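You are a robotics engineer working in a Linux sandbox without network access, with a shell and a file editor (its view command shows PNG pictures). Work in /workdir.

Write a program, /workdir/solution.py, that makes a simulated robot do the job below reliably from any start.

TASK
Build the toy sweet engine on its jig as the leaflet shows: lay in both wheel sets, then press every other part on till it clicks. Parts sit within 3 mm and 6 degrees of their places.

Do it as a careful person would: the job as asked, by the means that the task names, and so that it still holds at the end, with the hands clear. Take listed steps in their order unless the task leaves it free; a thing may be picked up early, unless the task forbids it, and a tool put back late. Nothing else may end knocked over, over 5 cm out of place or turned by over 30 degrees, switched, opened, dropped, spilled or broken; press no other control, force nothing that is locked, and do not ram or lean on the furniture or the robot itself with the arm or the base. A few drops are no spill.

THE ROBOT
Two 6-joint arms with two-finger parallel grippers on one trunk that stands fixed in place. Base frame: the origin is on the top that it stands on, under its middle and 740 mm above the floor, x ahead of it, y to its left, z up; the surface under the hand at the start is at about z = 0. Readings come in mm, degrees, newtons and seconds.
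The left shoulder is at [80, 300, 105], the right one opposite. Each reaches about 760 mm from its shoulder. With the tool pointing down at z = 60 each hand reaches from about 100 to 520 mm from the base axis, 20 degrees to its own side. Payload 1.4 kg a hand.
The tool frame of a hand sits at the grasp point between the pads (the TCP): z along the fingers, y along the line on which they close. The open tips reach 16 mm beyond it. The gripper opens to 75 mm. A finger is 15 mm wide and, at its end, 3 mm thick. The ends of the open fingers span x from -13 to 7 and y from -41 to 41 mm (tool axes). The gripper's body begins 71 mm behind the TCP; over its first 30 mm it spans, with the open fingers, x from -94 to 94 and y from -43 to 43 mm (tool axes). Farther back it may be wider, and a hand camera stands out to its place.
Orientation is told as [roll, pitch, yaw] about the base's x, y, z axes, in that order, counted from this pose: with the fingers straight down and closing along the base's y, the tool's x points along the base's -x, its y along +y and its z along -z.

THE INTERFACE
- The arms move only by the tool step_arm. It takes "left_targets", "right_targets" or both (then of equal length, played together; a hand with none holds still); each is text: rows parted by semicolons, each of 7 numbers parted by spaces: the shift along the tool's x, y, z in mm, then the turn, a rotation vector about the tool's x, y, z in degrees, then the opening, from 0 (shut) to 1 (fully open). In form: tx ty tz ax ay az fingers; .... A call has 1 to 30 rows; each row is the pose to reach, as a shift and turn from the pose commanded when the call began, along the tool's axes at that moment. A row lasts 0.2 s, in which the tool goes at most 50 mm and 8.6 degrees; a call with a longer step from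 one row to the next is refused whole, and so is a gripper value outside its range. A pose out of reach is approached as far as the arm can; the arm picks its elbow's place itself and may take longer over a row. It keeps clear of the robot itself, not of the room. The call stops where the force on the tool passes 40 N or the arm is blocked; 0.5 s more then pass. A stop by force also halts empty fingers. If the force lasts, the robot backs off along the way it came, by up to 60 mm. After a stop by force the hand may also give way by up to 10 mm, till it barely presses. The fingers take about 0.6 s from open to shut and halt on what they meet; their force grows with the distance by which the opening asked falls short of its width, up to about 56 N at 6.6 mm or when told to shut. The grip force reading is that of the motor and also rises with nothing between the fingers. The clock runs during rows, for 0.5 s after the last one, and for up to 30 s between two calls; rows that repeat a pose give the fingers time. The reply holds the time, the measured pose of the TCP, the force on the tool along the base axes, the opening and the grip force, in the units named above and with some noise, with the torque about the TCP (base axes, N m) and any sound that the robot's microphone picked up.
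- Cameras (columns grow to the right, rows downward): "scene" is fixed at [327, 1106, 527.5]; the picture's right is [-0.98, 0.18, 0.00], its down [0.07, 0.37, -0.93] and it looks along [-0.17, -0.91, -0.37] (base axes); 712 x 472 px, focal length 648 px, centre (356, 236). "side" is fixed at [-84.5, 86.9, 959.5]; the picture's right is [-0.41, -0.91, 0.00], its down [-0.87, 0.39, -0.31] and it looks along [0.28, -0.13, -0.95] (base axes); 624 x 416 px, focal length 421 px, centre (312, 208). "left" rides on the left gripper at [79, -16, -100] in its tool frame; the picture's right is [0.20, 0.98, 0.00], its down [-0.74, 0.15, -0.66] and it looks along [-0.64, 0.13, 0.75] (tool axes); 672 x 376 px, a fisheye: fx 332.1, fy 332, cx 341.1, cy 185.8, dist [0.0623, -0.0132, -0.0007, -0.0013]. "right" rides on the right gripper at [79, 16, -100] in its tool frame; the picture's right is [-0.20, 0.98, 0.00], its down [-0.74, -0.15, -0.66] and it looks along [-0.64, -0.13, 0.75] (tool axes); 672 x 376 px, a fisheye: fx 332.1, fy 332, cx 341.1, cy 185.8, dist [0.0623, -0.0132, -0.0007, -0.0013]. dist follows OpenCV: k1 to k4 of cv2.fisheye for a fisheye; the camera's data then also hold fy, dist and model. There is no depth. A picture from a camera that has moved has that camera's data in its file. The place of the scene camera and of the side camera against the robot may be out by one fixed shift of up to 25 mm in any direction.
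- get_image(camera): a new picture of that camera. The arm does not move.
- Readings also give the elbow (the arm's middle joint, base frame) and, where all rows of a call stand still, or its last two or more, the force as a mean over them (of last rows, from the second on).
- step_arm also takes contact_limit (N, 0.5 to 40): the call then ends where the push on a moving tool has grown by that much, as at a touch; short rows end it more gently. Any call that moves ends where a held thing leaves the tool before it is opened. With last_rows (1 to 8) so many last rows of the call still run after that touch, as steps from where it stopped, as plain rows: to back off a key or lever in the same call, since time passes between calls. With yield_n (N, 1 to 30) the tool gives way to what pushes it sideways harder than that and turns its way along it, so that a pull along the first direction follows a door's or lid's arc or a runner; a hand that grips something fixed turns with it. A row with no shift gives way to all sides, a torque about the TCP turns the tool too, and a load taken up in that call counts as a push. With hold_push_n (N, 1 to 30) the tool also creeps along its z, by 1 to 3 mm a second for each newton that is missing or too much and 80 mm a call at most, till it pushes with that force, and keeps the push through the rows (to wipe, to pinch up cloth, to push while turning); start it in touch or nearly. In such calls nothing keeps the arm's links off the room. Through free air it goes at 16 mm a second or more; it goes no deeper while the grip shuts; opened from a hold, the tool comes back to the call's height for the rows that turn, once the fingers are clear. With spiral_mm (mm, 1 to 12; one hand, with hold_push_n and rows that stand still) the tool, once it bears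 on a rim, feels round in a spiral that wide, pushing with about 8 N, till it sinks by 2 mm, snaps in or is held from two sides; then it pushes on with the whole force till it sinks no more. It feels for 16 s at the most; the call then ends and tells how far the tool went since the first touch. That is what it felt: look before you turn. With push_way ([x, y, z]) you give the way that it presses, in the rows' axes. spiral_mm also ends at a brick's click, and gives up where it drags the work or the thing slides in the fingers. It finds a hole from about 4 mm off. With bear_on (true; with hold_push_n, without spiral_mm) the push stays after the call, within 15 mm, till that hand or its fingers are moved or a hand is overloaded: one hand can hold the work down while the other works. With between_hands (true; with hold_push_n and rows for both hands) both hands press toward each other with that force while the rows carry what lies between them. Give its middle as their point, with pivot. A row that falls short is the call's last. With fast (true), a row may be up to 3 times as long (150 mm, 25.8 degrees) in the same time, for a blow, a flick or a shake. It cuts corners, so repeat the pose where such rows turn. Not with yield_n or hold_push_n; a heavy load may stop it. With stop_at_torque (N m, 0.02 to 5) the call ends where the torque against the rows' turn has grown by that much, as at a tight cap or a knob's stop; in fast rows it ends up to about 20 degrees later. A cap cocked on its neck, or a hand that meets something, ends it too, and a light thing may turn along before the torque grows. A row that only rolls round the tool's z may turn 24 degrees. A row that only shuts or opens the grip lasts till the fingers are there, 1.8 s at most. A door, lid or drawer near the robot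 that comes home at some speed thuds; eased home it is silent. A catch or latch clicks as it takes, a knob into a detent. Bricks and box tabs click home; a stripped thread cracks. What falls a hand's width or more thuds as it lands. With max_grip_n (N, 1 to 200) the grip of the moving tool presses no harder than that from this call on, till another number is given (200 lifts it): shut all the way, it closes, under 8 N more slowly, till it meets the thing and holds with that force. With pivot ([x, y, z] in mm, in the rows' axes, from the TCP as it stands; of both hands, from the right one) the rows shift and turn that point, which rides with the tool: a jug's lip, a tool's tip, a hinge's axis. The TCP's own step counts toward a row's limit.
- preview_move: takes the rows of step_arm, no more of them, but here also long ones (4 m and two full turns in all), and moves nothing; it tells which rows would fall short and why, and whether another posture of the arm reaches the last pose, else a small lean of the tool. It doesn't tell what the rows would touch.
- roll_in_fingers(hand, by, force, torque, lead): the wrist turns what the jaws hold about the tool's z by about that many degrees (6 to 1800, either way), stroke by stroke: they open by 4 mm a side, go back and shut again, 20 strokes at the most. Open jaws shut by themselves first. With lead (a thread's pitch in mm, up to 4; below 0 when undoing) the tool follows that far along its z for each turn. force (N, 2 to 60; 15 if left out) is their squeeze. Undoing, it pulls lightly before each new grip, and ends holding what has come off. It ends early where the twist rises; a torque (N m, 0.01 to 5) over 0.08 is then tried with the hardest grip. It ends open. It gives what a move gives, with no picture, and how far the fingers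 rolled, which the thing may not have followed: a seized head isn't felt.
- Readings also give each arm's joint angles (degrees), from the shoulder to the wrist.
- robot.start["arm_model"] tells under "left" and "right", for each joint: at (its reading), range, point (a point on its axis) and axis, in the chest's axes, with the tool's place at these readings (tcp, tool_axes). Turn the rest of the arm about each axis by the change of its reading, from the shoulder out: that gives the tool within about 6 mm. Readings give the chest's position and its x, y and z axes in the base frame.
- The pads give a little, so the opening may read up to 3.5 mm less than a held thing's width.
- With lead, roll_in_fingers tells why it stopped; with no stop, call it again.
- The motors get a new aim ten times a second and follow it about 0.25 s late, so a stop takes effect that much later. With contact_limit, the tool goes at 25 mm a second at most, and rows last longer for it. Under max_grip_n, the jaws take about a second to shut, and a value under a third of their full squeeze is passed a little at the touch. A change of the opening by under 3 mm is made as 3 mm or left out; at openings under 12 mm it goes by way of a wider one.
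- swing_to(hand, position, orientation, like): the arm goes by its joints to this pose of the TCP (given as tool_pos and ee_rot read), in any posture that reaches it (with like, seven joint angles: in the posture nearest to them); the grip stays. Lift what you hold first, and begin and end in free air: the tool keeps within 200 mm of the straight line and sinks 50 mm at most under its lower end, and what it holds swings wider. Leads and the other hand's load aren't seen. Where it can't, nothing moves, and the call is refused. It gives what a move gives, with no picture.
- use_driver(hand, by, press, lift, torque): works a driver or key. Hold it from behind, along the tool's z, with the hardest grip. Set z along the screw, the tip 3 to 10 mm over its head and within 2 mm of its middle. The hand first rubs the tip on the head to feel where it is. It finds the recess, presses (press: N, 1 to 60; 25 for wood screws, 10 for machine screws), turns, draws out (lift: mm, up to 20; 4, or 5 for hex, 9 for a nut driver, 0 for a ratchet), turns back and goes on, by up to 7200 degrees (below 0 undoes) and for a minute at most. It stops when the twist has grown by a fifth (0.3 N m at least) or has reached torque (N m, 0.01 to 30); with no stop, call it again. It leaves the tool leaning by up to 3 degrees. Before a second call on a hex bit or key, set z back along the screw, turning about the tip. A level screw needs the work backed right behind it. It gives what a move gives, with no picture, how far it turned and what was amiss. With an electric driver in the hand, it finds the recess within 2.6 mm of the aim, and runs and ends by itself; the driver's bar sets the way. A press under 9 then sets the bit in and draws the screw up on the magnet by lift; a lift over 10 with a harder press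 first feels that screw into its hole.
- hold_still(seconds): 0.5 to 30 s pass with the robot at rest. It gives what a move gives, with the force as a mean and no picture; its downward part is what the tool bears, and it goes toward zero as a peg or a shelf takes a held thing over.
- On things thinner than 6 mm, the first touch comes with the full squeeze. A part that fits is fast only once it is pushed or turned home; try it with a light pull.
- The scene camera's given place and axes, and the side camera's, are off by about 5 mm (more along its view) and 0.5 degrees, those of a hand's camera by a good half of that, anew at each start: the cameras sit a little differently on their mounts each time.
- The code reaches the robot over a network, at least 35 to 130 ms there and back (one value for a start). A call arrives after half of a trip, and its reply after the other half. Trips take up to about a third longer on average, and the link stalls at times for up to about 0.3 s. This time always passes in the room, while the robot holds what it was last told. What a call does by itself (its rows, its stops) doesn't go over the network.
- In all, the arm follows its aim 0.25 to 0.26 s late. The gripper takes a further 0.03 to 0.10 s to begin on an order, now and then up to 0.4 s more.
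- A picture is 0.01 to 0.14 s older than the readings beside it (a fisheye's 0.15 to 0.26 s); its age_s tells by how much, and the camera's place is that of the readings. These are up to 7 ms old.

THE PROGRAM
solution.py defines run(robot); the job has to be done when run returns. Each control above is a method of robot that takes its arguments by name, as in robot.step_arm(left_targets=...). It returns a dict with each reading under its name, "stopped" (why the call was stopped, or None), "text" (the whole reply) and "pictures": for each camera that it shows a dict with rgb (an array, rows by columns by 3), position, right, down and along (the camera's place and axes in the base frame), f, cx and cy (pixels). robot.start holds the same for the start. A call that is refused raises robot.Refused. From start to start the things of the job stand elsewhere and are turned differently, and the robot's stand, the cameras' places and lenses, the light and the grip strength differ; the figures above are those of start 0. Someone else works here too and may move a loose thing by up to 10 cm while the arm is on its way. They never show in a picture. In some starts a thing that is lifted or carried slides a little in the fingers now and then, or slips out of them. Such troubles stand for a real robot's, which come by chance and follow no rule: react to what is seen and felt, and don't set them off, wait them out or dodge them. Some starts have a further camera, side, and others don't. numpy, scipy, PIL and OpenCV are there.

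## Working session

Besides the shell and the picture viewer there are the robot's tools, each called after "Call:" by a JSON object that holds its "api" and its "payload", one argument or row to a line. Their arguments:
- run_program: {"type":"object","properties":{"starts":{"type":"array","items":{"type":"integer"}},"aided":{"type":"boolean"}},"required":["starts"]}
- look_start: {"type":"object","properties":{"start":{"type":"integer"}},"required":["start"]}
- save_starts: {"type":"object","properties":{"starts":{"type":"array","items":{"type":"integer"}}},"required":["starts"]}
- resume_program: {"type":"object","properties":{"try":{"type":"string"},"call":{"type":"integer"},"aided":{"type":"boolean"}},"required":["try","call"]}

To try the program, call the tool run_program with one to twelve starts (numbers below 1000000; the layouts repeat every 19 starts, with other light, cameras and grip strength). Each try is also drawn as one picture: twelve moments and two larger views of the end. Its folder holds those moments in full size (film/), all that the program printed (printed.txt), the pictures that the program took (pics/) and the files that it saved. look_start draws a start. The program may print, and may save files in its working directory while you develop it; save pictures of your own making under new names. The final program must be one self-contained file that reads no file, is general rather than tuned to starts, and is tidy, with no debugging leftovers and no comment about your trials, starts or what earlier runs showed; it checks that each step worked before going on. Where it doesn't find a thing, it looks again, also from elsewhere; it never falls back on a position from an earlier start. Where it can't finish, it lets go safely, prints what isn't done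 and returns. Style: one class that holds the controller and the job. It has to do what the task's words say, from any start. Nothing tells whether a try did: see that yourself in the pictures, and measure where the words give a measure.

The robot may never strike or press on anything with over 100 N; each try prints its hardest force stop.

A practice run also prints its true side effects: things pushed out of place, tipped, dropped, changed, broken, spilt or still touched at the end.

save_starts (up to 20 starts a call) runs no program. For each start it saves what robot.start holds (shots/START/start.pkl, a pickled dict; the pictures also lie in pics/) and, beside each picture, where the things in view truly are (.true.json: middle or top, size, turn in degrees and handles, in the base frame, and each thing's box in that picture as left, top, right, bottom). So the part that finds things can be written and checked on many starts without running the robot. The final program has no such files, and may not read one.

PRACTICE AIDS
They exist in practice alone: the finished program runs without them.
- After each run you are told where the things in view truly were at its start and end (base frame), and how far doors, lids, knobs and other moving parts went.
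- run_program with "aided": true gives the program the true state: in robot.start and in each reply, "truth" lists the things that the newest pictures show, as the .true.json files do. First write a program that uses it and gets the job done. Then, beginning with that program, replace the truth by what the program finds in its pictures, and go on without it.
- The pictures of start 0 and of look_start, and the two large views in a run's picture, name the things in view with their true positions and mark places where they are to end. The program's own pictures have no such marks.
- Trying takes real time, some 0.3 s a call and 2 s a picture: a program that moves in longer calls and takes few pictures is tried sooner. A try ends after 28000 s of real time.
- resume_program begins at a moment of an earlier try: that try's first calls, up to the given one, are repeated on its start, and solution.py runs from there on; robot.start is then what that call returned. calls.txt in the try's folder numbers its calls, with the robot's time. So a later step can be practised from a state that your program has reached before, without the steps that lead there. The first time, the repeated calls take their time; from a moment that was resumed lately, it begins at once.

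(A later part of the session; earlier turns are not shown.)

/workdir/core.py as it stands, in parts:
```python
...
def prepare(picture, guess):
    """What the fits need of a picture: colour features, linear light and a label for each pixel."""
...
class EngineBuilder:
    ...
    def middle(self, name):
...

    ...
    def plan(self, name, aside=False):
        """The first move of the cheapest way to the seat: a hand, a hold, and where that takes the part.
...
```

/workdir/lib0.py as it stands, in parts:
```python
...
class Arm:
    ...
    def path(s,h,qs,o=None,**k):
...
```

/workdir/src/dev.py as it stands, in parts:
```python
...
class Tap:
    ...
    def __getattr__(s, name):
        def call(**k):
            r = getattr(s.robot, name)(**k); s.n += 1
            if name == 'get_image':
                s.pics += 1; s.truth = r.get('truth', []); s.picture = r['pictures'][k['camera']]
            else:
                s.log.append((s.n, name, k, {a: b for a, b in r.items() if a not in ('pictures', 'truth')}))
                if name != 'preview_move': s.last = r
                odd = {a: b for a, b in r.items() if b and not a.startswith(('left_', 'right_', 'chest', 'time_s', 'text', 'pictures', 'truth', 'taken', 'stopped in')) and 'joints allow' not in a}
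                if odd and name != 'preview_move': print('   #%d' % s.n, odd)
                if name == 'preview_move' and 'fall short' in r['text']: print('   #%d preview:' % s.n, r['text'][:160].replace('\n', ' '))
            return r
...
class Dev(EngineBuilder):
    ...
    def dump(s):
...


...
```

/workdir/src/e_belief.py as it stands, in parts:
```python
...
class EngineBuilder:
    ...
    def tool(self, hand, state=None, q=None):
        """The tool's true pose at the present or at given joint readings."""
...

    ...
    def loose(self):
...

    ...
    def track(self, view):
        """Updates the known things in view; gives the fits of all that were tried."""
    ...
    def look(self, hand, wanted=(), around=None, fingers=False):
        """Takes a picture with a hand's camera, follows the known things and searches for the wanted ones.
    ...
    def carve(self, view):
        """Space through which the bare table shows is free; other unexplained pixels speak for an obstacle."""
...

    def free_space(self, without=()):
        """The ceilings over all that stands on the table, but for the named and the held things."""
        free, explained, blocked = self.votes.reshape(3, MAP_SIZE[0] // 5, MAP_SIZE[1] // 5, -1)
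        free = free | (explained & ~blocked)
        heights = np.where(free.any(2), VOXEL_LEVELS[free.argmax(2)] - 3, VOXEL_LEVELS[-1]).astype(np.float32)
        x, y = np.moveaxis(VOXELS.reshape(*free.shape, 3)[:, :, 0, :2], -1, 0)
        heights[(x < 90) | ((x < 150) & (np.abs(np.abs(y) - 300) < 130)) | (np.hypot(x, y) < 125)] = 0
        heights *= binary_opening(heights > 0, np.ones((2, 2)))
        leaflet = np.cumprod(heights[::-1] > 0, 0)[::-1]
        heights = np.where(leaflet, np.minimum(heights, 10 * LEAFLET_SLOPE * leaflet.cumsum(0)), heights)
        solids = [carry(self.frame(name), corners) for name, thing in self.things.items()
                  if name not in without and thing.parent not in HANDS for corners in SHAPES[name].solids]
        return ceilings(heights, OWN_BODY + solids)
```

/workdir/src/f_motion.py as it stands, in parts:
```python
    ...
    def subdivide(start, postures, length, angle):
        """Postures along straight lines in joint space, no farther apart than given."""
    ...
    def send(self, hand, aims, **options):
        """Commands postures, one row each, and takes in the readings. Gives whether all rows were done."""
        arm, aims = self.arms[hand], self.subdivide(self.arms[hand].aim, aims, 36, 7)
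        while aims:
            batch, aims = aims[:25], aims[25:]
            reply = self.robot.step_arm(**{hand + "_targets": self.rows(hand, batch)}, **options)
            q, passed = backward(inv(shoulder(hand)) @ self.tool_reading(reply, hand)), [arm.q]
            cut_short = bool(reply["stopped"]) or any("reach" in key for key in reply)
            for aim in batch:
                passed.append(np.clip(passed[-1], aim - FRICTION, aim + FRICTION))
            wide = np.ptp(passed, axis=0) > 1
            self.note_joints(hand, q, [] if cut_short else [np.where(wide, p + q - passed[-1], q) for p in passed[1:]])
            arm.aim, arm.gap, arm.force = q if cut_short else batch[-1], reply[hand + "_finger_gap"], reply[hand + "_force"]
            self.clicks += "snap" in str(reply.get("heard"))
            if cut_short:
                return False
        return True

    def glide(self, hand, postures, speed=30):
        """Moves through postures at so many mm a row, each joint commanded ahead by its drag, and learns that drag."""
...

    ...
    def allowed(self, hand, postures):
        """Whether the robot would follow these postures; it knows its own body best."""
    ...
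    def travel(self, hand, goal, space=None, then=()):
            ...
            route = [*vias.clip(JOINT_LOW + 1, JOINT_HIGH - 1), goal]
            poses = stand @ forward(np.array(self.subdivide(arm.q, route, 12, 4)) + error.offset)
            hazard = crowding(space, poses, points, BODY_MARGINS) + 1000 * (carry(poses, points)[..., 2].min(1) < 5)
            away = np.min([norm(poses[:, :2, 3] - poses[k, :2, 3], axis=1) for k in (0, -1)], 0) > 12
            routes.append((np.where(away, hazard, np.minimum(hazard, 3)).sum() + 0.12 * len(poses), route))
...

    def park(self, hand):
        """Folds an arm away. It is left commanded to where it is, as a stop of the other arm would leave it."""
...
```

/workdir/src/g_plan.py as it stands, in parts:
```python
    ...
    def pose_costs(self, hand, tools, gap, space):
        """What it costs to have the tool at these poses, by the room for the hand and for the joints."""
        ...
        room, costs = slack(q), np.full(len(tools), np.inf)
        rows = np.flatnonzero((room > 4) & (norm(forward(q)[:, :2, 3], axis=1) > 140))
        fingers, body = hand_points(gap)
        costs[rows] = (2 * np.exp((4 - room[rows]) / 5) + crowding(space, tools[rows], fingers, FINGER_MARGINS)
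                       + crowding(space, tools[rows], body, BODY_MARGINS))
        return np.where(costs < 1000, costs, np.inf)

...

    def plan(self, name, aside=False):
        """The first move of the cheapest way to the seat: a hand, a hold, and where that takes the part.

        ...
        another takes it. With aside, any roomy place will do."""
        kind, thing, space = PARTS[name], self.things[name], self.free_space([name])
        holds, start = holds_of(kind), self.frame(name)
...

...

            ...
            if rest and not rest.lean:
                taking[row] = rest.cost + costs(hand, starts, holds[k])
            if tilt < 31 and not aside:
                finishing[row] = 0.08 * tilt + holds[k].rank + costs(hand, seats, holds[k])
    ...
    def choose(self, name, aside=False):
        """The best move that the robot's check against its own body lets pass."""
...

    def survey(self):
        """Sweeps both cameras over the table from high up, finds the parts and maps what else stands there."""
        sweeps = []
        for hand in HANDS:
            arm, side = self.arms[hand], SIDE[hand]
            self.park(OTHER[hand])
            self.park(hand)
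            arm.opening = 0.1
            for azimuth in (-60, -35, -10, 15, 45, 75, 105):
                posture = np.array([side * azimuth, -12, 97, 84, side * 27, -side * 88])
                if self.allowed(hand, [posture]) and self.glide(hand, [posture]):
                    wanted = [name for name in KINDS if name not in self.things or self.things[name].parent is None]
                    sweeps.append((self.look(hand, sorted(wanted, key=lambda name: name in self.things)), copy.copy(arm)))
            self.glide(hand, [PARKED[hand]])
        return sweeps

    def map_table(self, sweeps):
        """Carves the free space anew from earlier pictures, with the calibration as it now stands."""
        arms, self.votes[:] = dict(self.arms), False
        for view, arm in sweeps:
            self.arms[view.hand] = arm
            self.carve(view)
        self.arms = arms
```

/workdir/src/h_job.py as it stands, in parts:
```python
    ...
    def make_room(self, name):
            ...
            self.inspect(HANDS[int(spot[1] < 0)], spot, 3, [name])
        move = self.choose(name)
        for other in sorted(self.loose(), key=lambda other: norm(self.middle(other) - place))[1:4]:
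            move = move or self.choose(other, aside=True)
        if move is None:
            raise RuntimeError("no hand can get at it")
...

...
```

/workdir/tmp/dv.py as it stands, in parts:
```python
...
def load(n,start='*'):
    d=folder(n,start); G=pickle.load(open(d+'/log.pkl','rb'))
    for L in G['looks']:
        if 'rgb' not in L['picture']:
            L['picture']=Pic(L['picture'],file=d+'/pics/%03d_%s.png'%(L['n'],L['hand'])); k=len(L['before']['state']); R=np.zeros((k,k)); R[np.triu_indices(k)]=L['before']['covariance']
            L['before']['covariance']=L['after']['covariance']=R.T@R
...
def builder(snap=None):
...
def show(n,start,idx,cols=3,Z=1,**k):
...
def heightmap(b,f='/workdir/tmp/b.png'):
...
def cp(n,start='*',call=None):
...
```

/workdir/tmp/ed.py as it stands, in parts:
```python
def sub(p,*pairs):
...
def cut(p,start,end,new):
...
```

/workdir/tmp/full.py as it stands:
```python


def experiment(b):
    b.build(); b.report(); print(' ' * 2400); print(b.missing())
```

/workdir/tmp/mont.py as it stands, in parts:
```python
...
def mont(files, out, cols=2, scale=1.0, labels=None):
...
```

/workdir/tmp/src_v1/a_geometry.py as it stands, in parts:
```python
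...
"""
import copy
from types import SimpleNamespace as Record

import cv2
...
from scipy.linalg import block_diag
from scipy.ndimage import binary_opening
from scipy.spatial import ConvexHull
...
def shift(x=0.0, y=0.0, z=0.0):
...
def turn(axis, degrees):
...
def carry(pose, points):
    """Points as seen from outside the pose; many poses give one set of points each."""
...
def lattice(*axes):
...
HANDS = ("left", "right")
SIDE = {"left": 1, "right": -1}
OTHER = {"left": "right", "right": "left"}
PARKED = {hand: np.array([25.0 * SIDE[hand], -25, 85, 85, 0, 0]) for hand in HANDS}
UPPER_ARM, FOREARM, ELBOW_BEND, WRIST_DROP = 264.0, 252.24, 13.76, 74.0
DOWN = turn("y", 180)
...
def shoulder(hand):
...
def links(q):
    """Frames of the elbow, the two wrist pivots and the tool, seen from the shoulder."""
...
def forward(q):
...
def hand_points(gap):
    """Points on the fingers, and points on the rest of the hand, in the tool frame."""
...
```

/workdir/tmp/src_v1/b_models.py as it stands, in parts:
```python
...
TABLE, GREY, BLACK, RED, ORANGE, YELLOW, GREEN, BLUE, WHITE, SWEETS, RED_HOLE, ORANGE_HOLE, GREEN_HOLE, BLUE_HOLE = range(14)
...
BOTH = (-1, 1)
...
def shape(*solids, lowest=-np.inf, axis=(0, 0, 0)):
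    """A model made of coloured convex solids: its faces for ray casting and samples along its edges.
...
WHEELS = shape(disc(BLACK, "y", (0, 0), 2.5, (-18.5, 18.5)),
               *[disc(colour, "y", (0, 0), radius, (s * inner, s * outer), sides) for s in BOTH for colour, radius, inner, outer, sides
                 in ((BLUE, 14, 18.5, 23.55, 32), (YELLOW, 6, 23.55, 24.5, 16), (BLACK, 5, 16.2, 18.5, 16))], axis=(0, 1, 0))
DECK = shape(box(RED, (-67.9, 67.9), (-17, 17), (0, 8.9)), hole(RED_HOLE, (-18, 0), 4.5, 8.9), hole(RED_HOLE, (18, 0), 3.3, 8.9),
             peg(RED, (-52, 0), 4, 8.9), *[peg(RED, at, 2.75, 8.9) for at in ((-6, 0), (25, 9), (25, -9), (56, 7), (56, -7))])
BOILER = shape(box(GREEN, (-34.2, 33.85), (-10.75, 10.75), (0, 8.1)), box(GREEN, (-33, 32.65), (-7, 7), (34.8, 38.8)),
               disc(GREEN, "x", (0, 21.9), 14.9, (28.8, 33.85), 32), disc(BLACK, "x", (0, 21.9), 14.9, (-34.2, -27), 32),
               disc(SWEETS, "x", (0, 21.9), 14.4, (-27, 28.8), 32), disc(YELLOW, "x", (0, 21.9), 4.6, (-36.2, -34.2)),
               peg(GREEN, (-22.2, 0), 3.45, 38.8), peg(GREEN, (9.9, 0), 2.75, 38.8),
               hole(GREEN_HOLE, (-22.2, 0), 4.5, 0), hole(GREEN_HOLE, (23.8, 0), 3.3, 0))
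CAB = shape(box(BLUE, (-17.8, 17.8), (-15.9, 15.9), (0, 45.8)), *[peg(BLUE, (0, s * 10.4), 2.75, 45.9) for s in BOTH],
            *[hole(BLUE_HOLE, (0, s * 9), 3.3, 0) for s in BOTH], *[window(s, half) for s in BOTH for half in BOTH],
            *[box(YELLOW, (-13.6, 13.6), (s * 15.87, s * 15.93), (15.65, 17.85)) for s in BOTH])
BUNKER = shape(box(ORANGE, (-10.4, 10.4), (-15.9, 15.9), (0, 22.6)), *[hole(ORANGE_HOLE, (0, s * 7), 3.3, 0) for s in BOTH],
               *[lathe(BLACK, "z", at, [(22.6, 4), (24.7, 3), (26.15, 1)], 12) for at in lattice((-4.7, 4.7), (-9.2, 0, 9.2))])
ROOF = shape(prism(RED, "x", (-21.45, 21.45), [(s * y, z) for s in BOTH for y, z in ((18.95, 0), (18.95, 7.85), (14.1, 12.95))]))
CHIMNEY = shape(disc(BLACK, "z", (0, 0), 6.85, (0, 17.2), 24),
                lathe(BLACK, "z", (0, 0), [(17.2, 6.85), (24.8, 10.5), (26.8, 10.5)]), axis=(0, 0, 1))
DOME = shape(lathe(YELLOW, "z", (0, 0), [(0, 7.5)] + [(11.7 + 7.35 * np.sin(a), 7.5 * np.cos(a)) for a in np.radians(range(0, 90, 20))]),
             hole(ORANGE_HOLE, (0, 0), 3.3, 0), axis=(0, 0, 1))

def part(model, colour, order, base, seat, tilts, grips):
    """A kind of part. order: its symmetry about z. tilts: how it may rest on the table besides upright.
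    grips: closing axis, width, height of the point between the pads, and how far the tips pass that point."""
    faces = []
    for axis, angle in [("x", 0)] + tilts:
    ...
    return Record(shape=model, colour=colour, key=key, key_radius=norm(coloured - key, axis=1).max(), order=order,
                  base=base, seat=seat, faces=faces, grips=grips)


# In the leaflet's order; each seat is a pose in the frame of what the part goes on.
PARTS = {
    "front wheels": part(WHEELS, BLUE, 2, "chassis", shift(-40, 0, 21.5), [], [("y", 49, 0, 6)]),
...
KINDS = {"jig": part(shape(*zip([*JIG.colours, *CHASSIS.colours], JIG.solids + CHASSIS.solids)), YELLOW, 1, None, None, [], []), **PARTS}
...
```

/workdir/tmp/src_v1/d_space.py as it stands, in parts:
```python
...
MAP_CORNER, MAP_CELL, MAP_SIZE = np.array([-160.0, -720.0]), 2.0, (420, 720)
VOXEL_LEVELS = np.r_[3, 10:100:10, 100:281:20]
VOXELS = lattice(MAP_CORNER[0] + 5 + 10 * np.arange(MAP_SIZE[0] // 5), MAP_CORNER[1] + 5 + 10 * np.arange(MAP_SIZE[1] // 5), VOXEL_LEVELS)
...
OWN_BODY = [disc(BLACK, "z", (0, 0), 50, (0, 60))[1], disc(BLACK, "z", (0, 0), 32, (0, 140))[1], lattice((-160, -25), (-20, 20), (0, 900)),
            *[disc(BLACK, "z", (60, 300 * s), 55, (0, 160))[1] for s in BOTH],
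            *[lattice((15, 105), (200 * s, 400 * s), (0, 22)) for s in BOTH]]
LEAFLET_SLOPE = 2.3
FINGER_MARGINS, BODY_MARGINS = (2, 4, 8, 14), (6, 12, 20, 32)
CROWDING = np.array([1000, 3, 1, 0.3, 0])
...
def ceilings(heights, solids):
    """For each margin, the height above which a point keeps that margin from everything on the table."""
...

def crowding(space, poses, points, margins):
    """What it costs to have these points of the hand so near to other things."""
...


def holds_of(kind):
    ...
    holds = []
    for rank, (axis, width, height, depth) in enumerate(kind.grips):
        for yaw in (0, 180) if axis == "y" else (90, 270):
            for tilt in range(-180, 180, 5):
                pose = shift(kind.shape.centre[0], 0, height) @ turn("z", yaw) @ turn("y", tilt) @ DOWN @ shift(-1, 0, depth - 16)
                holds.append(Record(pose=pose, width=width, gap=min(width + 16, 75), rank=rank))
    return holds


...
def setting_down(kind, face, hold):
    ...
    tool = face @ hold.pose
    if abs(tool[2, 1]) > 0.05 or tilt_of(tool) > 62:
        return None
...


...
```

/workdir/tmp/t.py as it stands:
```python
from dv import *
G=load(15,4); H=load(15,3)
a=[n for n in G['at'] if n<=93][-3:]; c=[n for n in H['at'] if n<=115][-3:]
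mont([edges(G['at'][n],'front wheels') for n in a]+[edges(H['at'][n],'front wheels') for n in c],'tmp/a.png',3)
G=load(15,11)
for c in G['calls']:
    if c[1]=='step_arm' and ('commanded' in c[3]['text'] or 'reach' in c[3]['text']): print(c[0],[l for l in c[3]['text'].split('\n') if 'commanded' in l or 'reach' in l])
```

View /workdir/tmp/a.png

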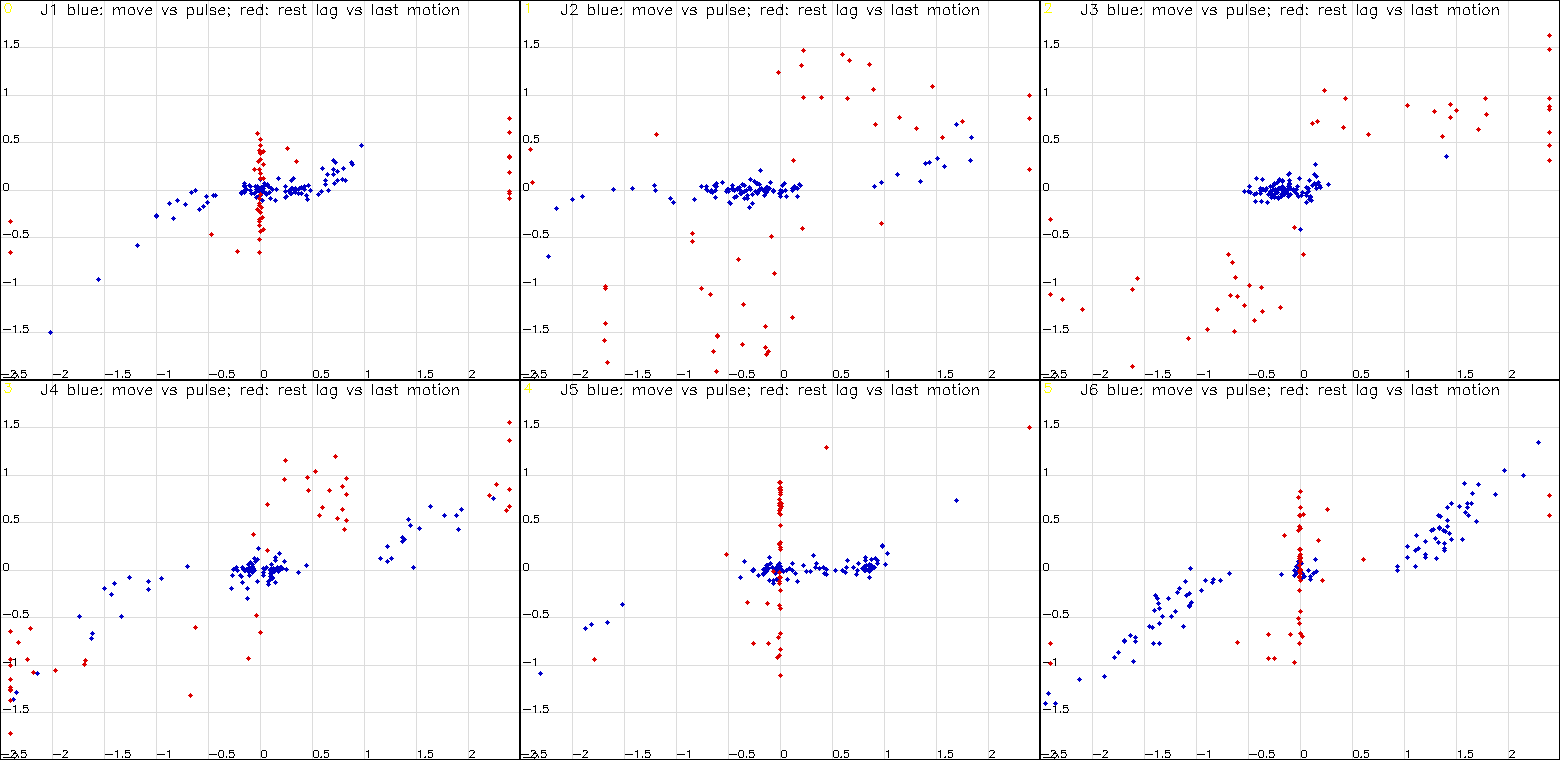

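```bash
cd /workdir && ls runs/015_start4/pics/*.png | wc -l; ls runs/015_start4/pics/*.png | xargs -n1 basename | head -12 | tr '\n' ' '; grep -B6 -m1 -A1 "stops so far" runs/015_start11/printed.txt | cut -c1-330; grep -c "stopped\|reach" runs/015_*/printed.txt
python3 - <<'EOF'
s=open('/workdir/tmp/dv.py').read()
s=s.replace("""    for L in G['looks']:
        if 'rgb'""","""    files=sorted(glob.glob(d+'/pics/*.png'),key=lambda f:int(f.split('/')[-1].split('_')[0]))[-len(G['looks']):]
    for L,f in zip(G['looks'],files):
        assert L['hand'] in f
        if 'rgb'""").replace("file=d+'/pics/%03d_%s.png'%(L['n'],L['hand'])","file=f")
open('/workdir/tmp/dv.py','w').write(s)
EOF
sed -i "s/'taken', 'stopped in'))/'taken', 'stopped in', 'stops so'))/" src/dev.py; python3 tmp/t.py
```

```text
73
000_left.png 000_right.png 000_scene.png 000_side.png 001_left.png 003_right.png 011_left.png 014_left.png 018_left.png 021_left.png 025_left.png 028_left.png   look 9 #33 r 1.3s cab:0.55 bunke:0.00(0.0) roof:0.00(0.0) chimn:0.00(0.0) dome:0.63(0.1) jig:0.82(0.3) chass:0.73(0.4) front:0.63 rear :0.64 | new ['boiler']
  look 10 #36 r 2.7s cab:0.65 bunke:0.00(0.0) roof:0.00(0.0) chimn:0.00(0.0) dome:0.73 jig:0.96 chass:0.81 rear :0.65(0.4) boile:0.78 | new []
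  look 11 #39 r 3.5s cab:0.25(0.1) bunke:0.66 roof:0.79(0.5) chimn:0.00(0.0) dome:0.72 jig:0.97(0.5) chass:0.59 boile:0.74 | new ['deck']
  look 12 #42 r 3.2s cab:0.53 bunke:0.66 roof:0.91 chimn:0.88 dome:0.62 jig:0.91(0.4) chass:0.71(0.3) boile:0.70 deck:0.84 | new []
  look 13 #45 r 1.1s bunke:0.62 roof:0.79 chimn:0.83 dome:0.70 jig:0.83 chass:0.82 deck:0.88 | new ['dome']
  look 14 #48 r 0.7s bunke:0.65 roof:0.87 chimn:0.82 deck:0.89 | new []
   #50 {'stopped': 'stopped in row 3 (right hand): the arm was blocked; the commanded pose is now the measured one', 'stops so far': 1}
   #51 {'stops so far': 1}
runs/015_start0/printed.txt:2
runs/015_start11/printed.txt:1
runs/015_start3/printed.txt:0
runs/015_start4/printed.txt:0
50 ['stopped in row 3 (right hand): the arm was blocked; the commanded pose is now the measured one']xargs: basename: terminated by signal 13
```

View /workdir/tmp/a.png

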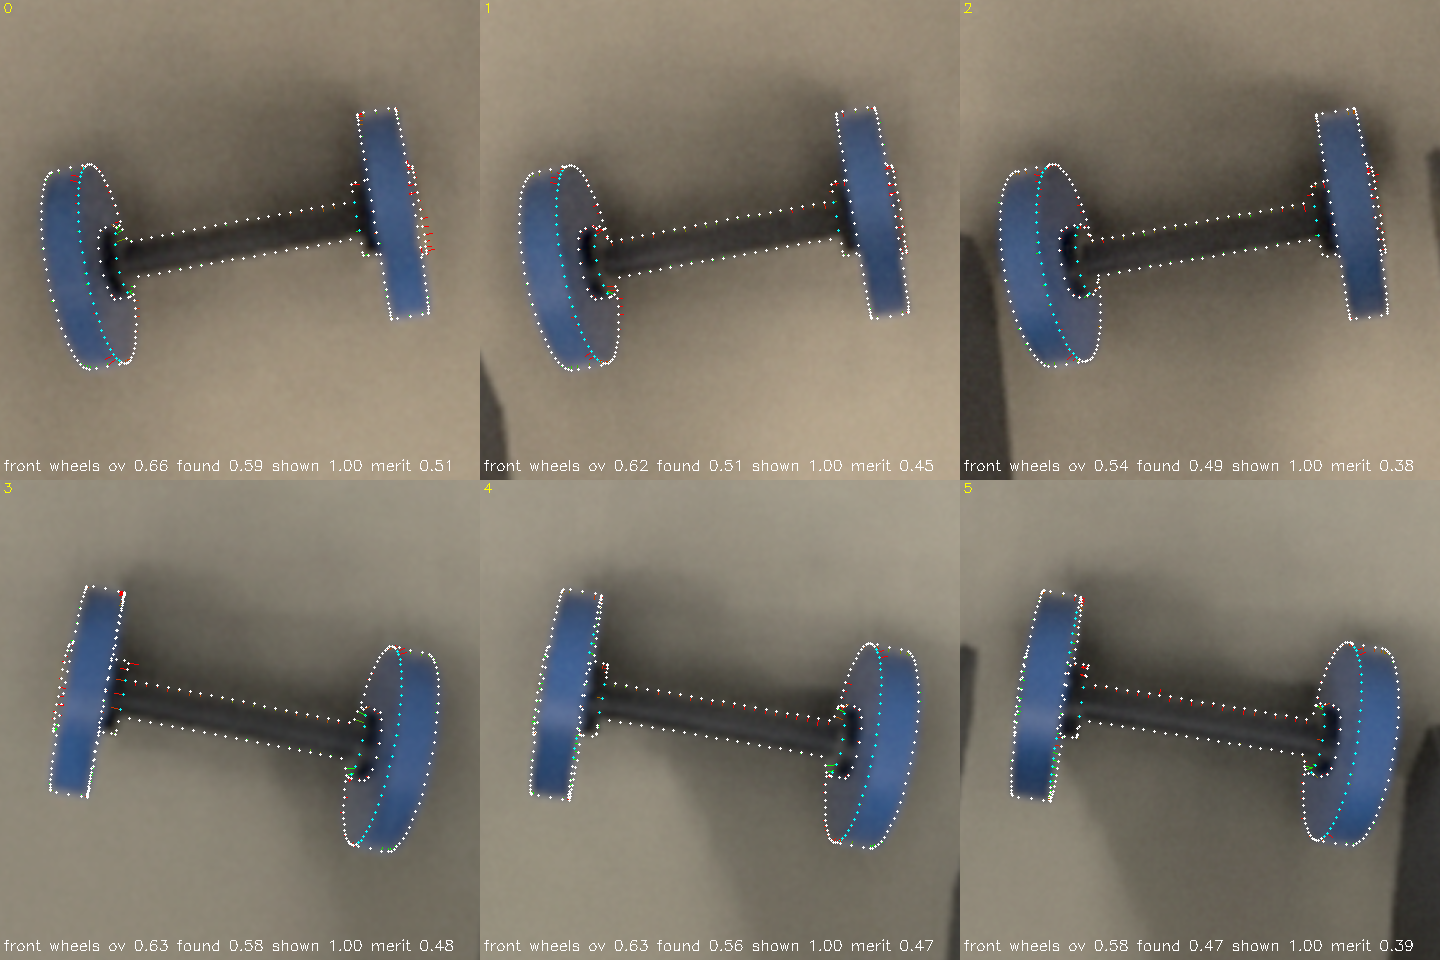

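```bash
cd /workdir && grep -B2 "stopped\|reach" runs/015_start0/printed.txt | cut -c1-250; cat > tmp/t.py <<'EOF'
from dv import *
for st in (11,0):
  G=load(15,st)
  for c in G['calls']:
    if c[1]=='step_arm' and c[3]['stopped']:
        for m in G['moves']:
            if c[0]-3<=m[0]<=c[0]+1:
                r=[x for x in G['calls'] if x[0]==m[0]][0][3]; h=m[1]
                print(st,m[0],h,m[4],r['time_s'],'from',m[2][0],'aim0',m[2][1],'q',m[6],r[h+'_tool_pos'],r[h+'_force'],r[h+'_ft_torque'])
                if m[0]==c[0]: print(m[3][:5])
show(15,11,[45,48],2)
EOF
python3 tmp/t.py; python3 -c "
import sys; sys.path.insert(0,'/workdir/tmp')
from mont import mont; import cv2
mont([cv2.imread('/workdir/tmp/a.png')[:,672:],cv2.resize(cv2.imread('/workdir/runs/015_start11/pics/000_scene.png'),(672,376))],'/workdir/tmp/a.png',2)"
```

```text
  look 12 #42 r 0.8s cab:0.73 bunke:0.76 roof:0.89 | new ['roof']
  look 13 #45 r 0.8s cab:0.73 bunke:0.79 roof:0.83 | new []
   #47 {'stopped': 'stopped in row 4 (right hand): the arm was blocked; the commanded pose is now the measured one', 'stops so far': 1}
   #49 {'stopped': 'stopped in row 3 (right hand): the arm was blocked (forearm on something outside); the commanded pose is now the measured one', 'stops so far': 2}
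11 47 right glide 65.0 from [-45.24 -11.73  97.16  84.   -27.03  87.82] aim0 [-45.41 -11.21  95.99  84.72 -28.16  87.26] q [-75.2  -13.04  97.23  84.15 -26.63  88.51] [230.9, -501.0, 247.7] [0.3, 5.4, -6.0] [0.03, -0.05, 0.01]
11 50 right glide 67.0 from [-75.27 -12.94  97.07  84.21 -26.63  88.4 ] aim0 [-75.37 -12.27  95.99  83.9  -26.77  88.95] q [-81.58 -13.3   97.18  86.88 -27.63  87.21] [208.0, -507.2, 249.0] [-2.1, 1.0, -0.7] [0.15, -0.05, -0.01]
[[ -81.55  -11.97   96.8    83.82  -27.42   87.93]
 [ -87.49  -11.78   96.69   83.5   -27.93   87.58]
 [ -93.44  -11.59   96.59   83.22  -28.01   87.5 ]
 [ -99.39  -11.4    96.48   83.18  -28.08   87.42]
 [-105.33  -11.21   96.37   83.15  -28.16   87.34]]
0 44 right glide 58.6 from [-14.51 -12.17  96.9   83.82 -26.87  88.68] aim0 [-15.26 -12.64  96.    84.46 -28.19  87.97] q [-45.09 -11.78  97.12  83.98 -27.12  87.64] [311.6, -389.6, 244.3] [-0.4, 2.3, -0.4] [-0.14, 0.05, -0.1]
0 47 right glide 60.7 from [-45.04 -11.84  97.21  84.08 -27.14  87.69] aim0 [-45.35 -11.25  97.63  84.67 -28.19  87.19] q [-51.74 -12.45  97.22  85.18 -26.75  87.97] [295.4, -414.2, 245.0] [-1.5, 0.6, -0.8] [0.02, 0.04, 0.01]
[[-50.37 -11.97  96.81  83.82 -26.94  88.24]
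 [-55.36 -12.15  96.51  83.71 -26.69  88.69]
 [-60.35 -12.33  96.22  83.61 -26.43  88.87]
 [-65.35 -12.51  96.05  83.5  -26.18  88.93]
 [-70.34 -12.61  96.02  83.4  -25.93  88.98]]
0 47 right glide 60.7 from [-45.04 -11.84  97.21  84.08 -27.14  87.69] aim0 [-45.35 -11.25  97.63  84.67 -28.19  87.19] q [-51.74 -12.45  97.22  85.18 -26.75  87.97] [295.4, -414.2, 245.0] [-1.5, 0.6, -0.8] [0.02, 0.04, 0.01]
0 49 right glide 61.8 from [-51.74 -12.45  97.22  85.18 -26.75  87.97] aim0 [-51.74 -12.45  97.22  85.18 -26.75  87.97] q [-54.11 -12.95  97.24  86.41 -27.16  88.03] [287.9, -418.7, 246.9] [-2.5, 0.5, -1.1] [0.09, 0.04, -0.03]
[[-57.99 -12.06  96.91  84.07 -27.09  88.11]
 [-63.91 -11.72  96.7   83.94 -27.37  88.14]
 [-69.83 -11.56  96.48  83.81 -27.66  88.16]
 [-75.74 -11.51  96.27  83.67 -27.95  88.19]
 [-81.66 -11.45  96.08  83.54 -28.08  88.22]]
0 50 right glide 67.2 from [-54.11 -12.95  97.24  86.41 -27.16  88.03] aim0 [-54.11 -12.95  97.24  86.41 -27.16  88.03] q [-23.83 -25.02  85.84  83.58   0.65  -0.35] [239.4, -381.6, 295.1] [-0.2, -2.2, -3.2] [0.14, 0.07, 0.01]
```

View /workdir/tmp/a.png

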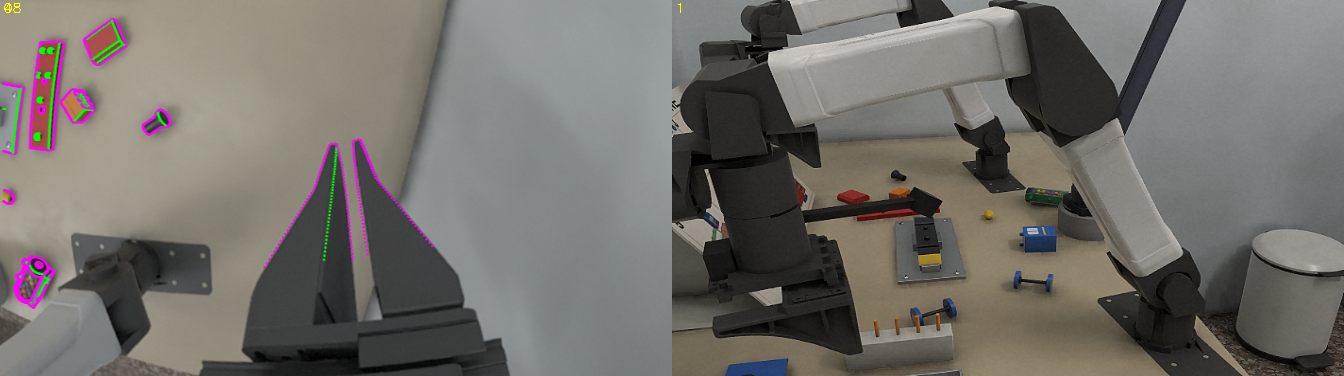

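```bash
cd /workdir
cat > tmp/t.py <<'EOF'
from dv import *
ims=[]
for st in (0,3):
    b=cp(15,st); heightmap(b); im=cv2.imread('tmp/b.png'); ims.append(im[:600])
mont(ims,'tmp/a.png',1)
b=cp(15,0)
for n in ('front wheels','rear wheels'): print(n,b.middle(n),b.plan(n) and 1)
EOF
python3 tmp/t.py
```

```text
front wheels [161.93 263.15  14.01] None
rear wheels [285.82 253.11  13.95] 1
```

View /workdir/tmp/a.png

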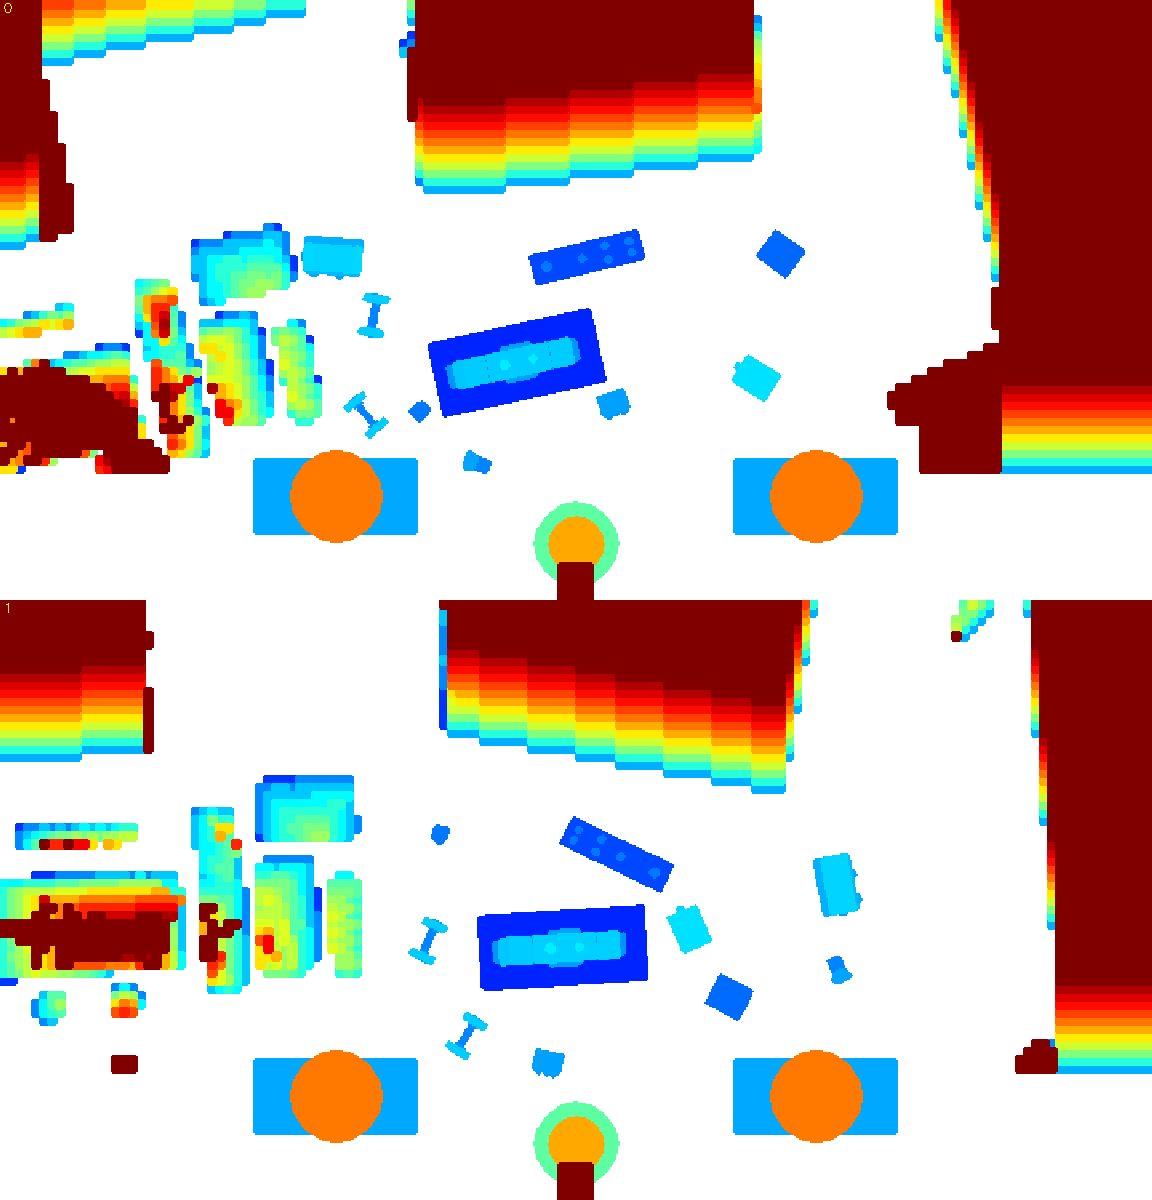

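```bash
cd /workdir && cat > tmp/p.py <<'EOF'
from ed import *
cut('b_models.py','def part(model','    faces = []','''def part(model, colour, order, base, seat, tilts, grips, spare_grips=()):
    """A kind of part. order: its symmetry about z. tilts: how it may rest on the table besides upright.
    grips: closing axis, width, the point between the pads, and how far the tips pass that point.
    Spare grips only serve to move it about the table."""
''')
sub('b_models.py','faces=faces, grips=grips)','faces=faces, grips=[*grips, *spare_grips], seating_grips=len(grips))')
cut('b_models.py','PARTS = {','KINDS = ','''WHEEL_GRIPS = [("y", 49, (0, 0, 0), 6)], [("x", 28, (0, 21, 0), 6)]
PARTS = {
    "front wheels": part(WHEELS, BLUE, 2, "chassis", shift(-40, 0, 21.5), [], *WHEEL_GRIPS),
    "rear wheels": part(WHEELS, BLUE, 2, "chassis", shift(40, 0, 21.5), [], *WHEEL_GRIPS),
    "deck": part(DECK, RED, 1, "chassis", shift(0, 0, 28), [],
                 [("y", 34, (0, 0, 4.5), 2.5)], [("y", 34, (s * 40, 0, 4.5), 2.5) for s in BOTH]),
    "boiler": part(BOILER, GREEN, 1, "deck", shift(-29.8, 0, 9), [("x", a) for a in (80, -80, 101, -101)],
                   [("y", 29, (0, 0, 22), 7)], [("x", 70, (-1.2, 0, 22), 8), ("z", 39, (-6, 0, 19.4), 7)]),
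    "cab": part(CAB, BLUE, 2, "deck", shift(25, 0, 9), [("x", 90), ("y", 90)],
                [("y", 32, (0, 0, 35), 8), ("x", 36, (0, 0, 23), 8)], [("z", 52, (0, 10.4, 25.9), 8)]),
    "bunker": part(BUNKER, ORANGE, 2, "deck", shift(56, 0, 9), [("y", 90), ("x", 90), ("x", 180)],
                   [("y", 32, (0, 0, 13), 4.5)], [("x", 21, (0, 0, 12), 5), ("z", 26, (0, 0, 13.1), 6)]),
    "roof": part(ROOF, RED, 2, "cab", shift(0, 0, 46), [("y", 90), ("x", 180)],
                 [("y", 38, (0, 0, 4.5), 2.5), ("x", 43, (0, 0, 5), 3)]),
    "chimney": part(CHIMNEY, BLACK, 24, "boiler", shift(-22.2, 0, 39), [("x", 81.6), ("x", 180)],
                    [("x", 21, (0, 0, 25), 4.5)], [("x", 14, (0, 0, 8), 3), ("z", 27, (0, 0, 13.4), 2)]),
    "dome": part(DOME, YELLOW, 24, "boiler", shift(9.9, 0, 39), [("x", 90)],
                 [("x", 15, (0, 0, 7), 3)], [("z", 19, (0, 0, 9.5), 4)]),
}
''')
sub('d_space.py','''    for rank, (axis, width, height, depth) in enumerate(kind.grips):
        for yaw in (0, 180) if axis == "y" else (90, 270):
            for tilt in range(-180, 180, 5):
                pose = shift(kind.shape.centre[0], 0, height) @ turn("z", yaw) @ turn("y", tilt) @ DOWN @ shift(-1, 0, depth - 16)
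                holds.append(Record(pose=pose, width=width, gap=min(width + 16, 75), rank=rank))
''','''    for rank, (axis, width, point, depth) in enumerate(kind.grips):
        across = shift(*point) @ {"x": turn("z", 90), "y": np.eye(4), "z": turn("x", 90)}[axis]
        for yaw, tilt in lattice((0, 180), range(-180, 180, 5)):
            pose = across @ turn("z", yaw) @ turn("y", tilt) @ DOWN @ shift(-1, 0, depth - 16)
            holds.append(Record(pose=pose, width=width, gap=min(width + 16, 75), rank=rank))
''','abs(tool[2, 1]) > 0.05','abs(tool[2, 1]) > 0.2',
'''LEAFLET_SLOPE = 2.3
''','''LEAFLET_SLOPE, WALL_HEIGHT = 2.3, 900
FLOOR = VOXELS[::len(VOXEL_LEVELS), :2].reshape(MAP_SIZE[0] // 5, MAP_SIZE[1] // 5, 2)
WRIST = lattice((-45, 45), (-45, 45), (-45, 45))
''','''def crowding(''','''def beyond(seen):
    """The cells past the table's two ends as far as it has been seen; a wall may stand there, a little askew."""
    patches, count = label(binary_opening(seen, np.ones((2, 2))))
    table = FLOOR[(patches > 0) & (np.bincount(patches.ravel())[patches] > 150)]
    outside = np.abs(FLOOR[..., 1]) > 710
    for angle, side in lattice(np.radians(range(-15, 16, 3)), BOTH):
        outward = np.array([np.sin(angle), side * np.cos(angle)])
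        outside |= FLOOR @ outward > np.max(table @ outward, initial=0)
    return outside & (np.abs(FLOOR[..., 1]) > 440)


def crowding(''','patches, count = label','patches, _ = label')
sub('a_geometry.py','import binary_opening','import binary_opening, label','25.0 * SIDE[hand], -25','20.0 * SIDE[hand], -25')
sub('e_belief.py','''self.votes.reshape(3, MAP_SIZE[0] // 5, MAP_SIZE[1] // 5, -1)''','''self.votes.reshape(3, *FLOOR.shape[:2], -1)''',
'''        x, y = np.moveaxis(VOXELS.reshape(*free.shape, 3)[:, :, 0, :2], -1, 0)
''','''        x, y = FLOOR[..., 0], FLOOR[..., 1]
''','''        return ceilings(heights, OWN_BODY + solids)''','''        return ceilings(np.maximum(heights, self.walls()), OWN_BODY + solids)''',
'''    def free_space(self''','''    def walls(self):
        return WALL_HEIGHT * beyond(self.votes[0, ::len(VOXEL_LEVELS)].reshape(FLOOR.shape[:2]))

    def free_space(self''')
sub('f_motion.py','''            if cut_short:
                return False
''','''            if cut_short:
                self.recover_command(hand, reply)
                return False
''','''    def glide(self''','''    def recover_command(self, hand, reply):
        """A stop leaves the commanded pose uncertain; this makes it the pose of the reply."""
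        with suppress(self.robot.Refused):
            self.robot.swing_to(hand=hand, position=reply[hand + "_tool_pos"], orientation=reply[hand + "_ee_rot"],
                                like=reply[hand + "_joint angles"])

    def glide(self''','''            poses = stand @ forward(np.array(self.subdivide(arm.q, route, 12, 4)) + error.offset)
            hazard = crowding(space, poses, points, BODY_MARGINS) + 1000 * (carry(poses, points)[..., 2].min(1) < 5)
''','''            _, wrists, _, poses = stand @ links(np.array(self.subdivide(arm.q, route, 12, 4)) + error.offset)
            hazard = (crowding(space, poses, points, BODY_MARGINS) + crowding(space, wrists, WRIST, BODY_MARGINS)
                      + 1000 * (carry(poses, points)[..., 2].min(1) < 5))
''')
sub('a_geometry.py','import copy\n','import copy\nfrom contextlib import suppress\n')
sub('g_plan.py','axis=1) > 140))','axis=1) > 85))','''+ crowding(space, tools[rows], body, BODY_MARGINS))''','''+ crowding(space, tools[rows], body, BODY_MARGINS)
                       + crowding(space, shoulder(hand) @ links(q[rows])[1], WRIST, BODY_MARGINS))''',
'def plan(self, name, aside=False):','def plan(self, name, aside=False, without=()):','self.free_space([name])','self.free_space([name, *without])',
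'if tilt < 31 and not aside:','if tilt < 31 and holds[k].rank < kind.seating_grips and not aside:',
'taking[row] = rest.cost + costs','taking[row] = rest.cost + 0.5 * holds[k].rank + costs')
cut('g_plan.py','    def survey(self):','    def map_table','''    def survey(self):
        """Sweeps both cameras over the table from high up, finds the parts and maps what else stands there.
        An arm swings outward only as far as it has seen the table go on."""
        sweeps = []
        for hand in HANDS:
            arm, side, azimuth, steps = self.arms[hand], SIDE[hand], -85, (25, 15)
            self.park(OTHER[hand])
            self.park(hand)
            arm.opening = 0.1
            while azimuth < 95:
                postures = np.array([[side * (azimuth + step), -12, 97, 84, side * 27, -side * 88] for step in steps])
                roomy = self.pose_costs(hand, shoulder(hand) @ forward(postures - 4 * np.eye(6)[3]), 75, ceilings(self.walls(), [])) < 3
                if not roomy.any():
                    break
                posture = postures[roomy.argmax()]
                azimuth = side * posture[0]
                if self.allowed(hand, [posture]):
                    if not self.glide(hand, [posture]):
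                        break
                    wanted = [name for name in KINDS if name not in self.things or self.things[name].parent is None]
                    sweeps.append((self.look(hand, sorted(wanted, key=lambda name: name in self.things)), copy.copy(arm)))
                    self.carve(sweeps[-1][0])
            self.glide(hand, [PARKED[hand]])
        return sweeps

''')
sub('g_plan.py','''                roomy = self.pose_costs(hand, shoulder(hand) @ forward(postures - 4 * np.eye(6)[3]), 75, ceilings(self.walls(), [])) < 3
''','''                space, (_, wrists, _, tools) = ceilings(self.walls(), []), shoulder(hand) @ links(postures)
                roomy = crowding(space, wrists, WRIST, BODY_MARGINS) + crowding(space, tools, hand_points(75)[1], BODY_MARGINS) < 1
''')
cut('h_job.py','        move = self.choose(name)\n        for other','        if move is None:','''        move = self.choose(name) if name in self.things else None
        neighbours = sorted(set(self.loose()) - {name}, key=lambda other: norm(self.middle(other) - place))[:3]
        for group in [[other] for other in neighbours] + [neighbours]:
            if move is None and name in self.things and self.plan(name, without=group):
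                move = next(filter(None, (self.choose(other, aside=True) for other in group)), None)
''')
EOF
python3 tmp/p.py; ./mk.sh tmp/full.py; cat > tmp/ev.py <<'EOF'
from dv import *
TRUE={'engine deck':'deck','cab roof':'roof','engine cab':'cab','coal bunker':'bunker','sweet-filled boiler':'boiler','engine chimney':'chimney','steam dome':'dome','wheel set':'wheels','engine chassis':'chassis'}
def cases(runs,step=3):
    for n,st in runs:
        G=load(n,st)
        for L in G['looks'][22::step]: yield n,st,L
def there(b,L,name):
    c=b.middle('chassis' if name=='jig' else name); k='chassis' if name=='jig' else name.split()[-1]
    d=[norm(c-t['centre']) for t in L['truth'] if TRUE.get(t['name'])==k]
    return min(d) if d else None
def run(runs,step):
    out=[]
    for n,st,L in cases(runs,step):
        b=builder(L['after']); V=prepare(L['picture'],b.arms[L['hand']].table); V.hand=L['hand']
        for t in b.things.values(): t.doubts=0
        par={k:t.parent for k,t in b.things.items()}
        for name,f in b.track(V).items():
            if f.shown>.55 and f.length>12: out.append((n,st,L['n'],name,'table' if par[name] is None else 'held' if par[name] in HANDS else 'seated',there(b,L,name),f.overlap,f.found,f.merit))
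    return out
if __name__=='__main__':
    from multiprocessing import Pool
    runs=eval(sys.argv[1]); out=sum(Pool(2).starmap(run,[([r],int(sys.argv[2])) for r in runs]),[]); pickle.dump(out,open('tmp/ev.pkl','wb'))
    for k in ['jig','chassis','wheels','deck','boiler','cab','bunker','roof','chimney','dome']:
        for w in ('table','held','seated'):
            o=[x for x in out if x[3].endswith(k) and x[4]==w and x[5] is not None and x[5]<12]
            if o: a=np.array([x[6:] for x in o]); print('%-8s %-6s %4d'%(k,w,len(o)),'ov',np.percentile(a[:,0],[2,10,50]),'found',np.percentile(a[:,1],[2,10,50]),'merit',np.percentile(a[:,2],[2,10,50]),[(x[1],x[2]) for x in sorted(o,key=lambda x:x[8])[:2]])
    print('absent',[(x[1],x[2],x[3],round(x[8],2)) for x in out if x[5] is not None and x[5]>14][:20])
EOF
time OMP_NUM_THREADS=1 python3 tmp/ev.py "[(15,0),(15,3),(15,4),(15,11)]" 2
```

```text
jig      table    52 ov [0.59 0.85 0.94] found [0.28 0.32 0.44] merit [0.46 0.52 0.58] [(3, 371), (3, 583)]
chassis  seated   80 ov [0.63 0.79 0.94] found [0.59 0.63 0.83] merit [0.56 0.71 0.8 ] [(3, 200), (3, 195)]
wheels   table   111 ov [0.54 0.56 0.74] found [0.47 0.48 0.67] merit [0.37 0.39 0.64] [(4, 107), (4, 163)]
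wheels   held     16 ov [0.72 0.75 0.8 ] found [0.53 0.58 0.68] merit [0.53 0.59 0.66] [(3, 145), (3, 141)]
wheels   seated   22 ov [0.45 0.51 0.74] found [0.16 0.36 0.54] merit [0.17 0.31 0.54] [(11, 1109), (11, 444)]
deck     table    50 ov [0.69 0.83 0.95] found [0.83 0.84 0.92] merit [0.65 0.78 0.9 ] [(0, 359), (0, 354)]
deck     held     38 ov [0.96 0.97 0.99] found [0.76 0.77 0.79] merit [0.85 0.86 0.87] [(11, 254), (11, 344)]
deck     seated    8 ov [0.38 0.43 0.71] found [0.51 0.52 0.71] merit [0.28 0.31 0.62] [(3, 371), (3, 379)]
boiler   table    41 ov [0.76 0.79 0.83] found [0.47 0.5  0.62] merit [0.54 0.58 0.66] [(11, 152), (11, 147)]
boiler   held     10 ov [0.89 0.91 0.93] found [0.55 0.56 0.59] merit [0.68 0.69 0.71] [(3, 313), (11, 564)]
boiler   seated   39 ov [0.79 0.87 0.91] found [0.38 0.49 0.55] merit [0.5  0.65 0.69] [(11, 1338), (11, 1344)]
cab      table    81 ov [0.8  0.82 0.89] found [0.37 0.41 0.79] merit [0.48 0.52 0.8 ] [(11, 401), (11, 359)]
cab      held     12 ov [0.81 0.94 0.98] found [0.55 0.58 0.63] merit [0.61 0.72 0.79] [(11, 608), (3, 371)]
cab      seated   42 ov [0.72 0.8  0.94] found [0.01 0.02 0.46] merit [0.06 0.12 0.57] [(11, 863), (11, 828)]
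bunker   table   109 ov [0.8  0.83 0.93] found [0.5  0.6  0.79] merit [0.58 0.68 0.83] [(11, 439), (11, 435)]
bunker   held     31 ov [0.77 0.79 0.83] found [0.45 0.47 0.52] merit [0.55 0.56 0.6 ] [(11, 927), (11, 834)]
bunker   seated    5 ov [0.84 0.84 0.86] found [0.49 0.5  0.55] merit [0.6  0.61 0.62] [(11, 1244), (11, 1293)]
roof     table    39 ov [0.84 0.85 0.92] found [0.44 0.46 0.9 ] merit [0.56 0.58 0.87] [(0, 287), (0, 385)]
roof     held      7 ov [0.92 0.92 0.98] found [0.75 0.76 0.88] merit [0.8  0.81 0.92] [(11, 1244), (11, 1250)]
roof     seated   22 ov [0.91 0.96 0.99] found [0.57 0.74 0.85] merit [0.69 0.82 0.91] [(11, 1293), (11, 1332)]
chimney  table    87 ov [0.73 0.74 0.84] found [0.67 0.77 0.86] merit [0.6  0.67 0.79] [(11, 745), (11, 691)]
chimney  held      7 ov [0.88 0.89 0.95] found [0.75 0.77 0.84] merit [0.81 0.82 0.85] [(11, 1288), (11, 1338)]
chimney  seated   15 ov [0.91 0.92 0.96] found [0.69 0.71 0.84] merit [0.8  0.81 0.87] [(11, 1518), (11, 1434)]
dome     table   134 ov [0.72 0.8  0.9 ] found [0.33 0.41 0.55] merit [0.44 0.53 0.67] [(0, 220), (0, 146)]
dome     held     37 ov [0.91 0.91 0.96] found [0.19 0.31 0.48] merit [0.43 0.54 0.65] [(11, 1467), (11, 1446)]
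absent [(11, 1169, 'cab', np.float64(0.22)), (11, 1173, 'cab', np.float64(0.2))]
real	1m18.239s
user	1m57.403s
sys	0m0.889s
```

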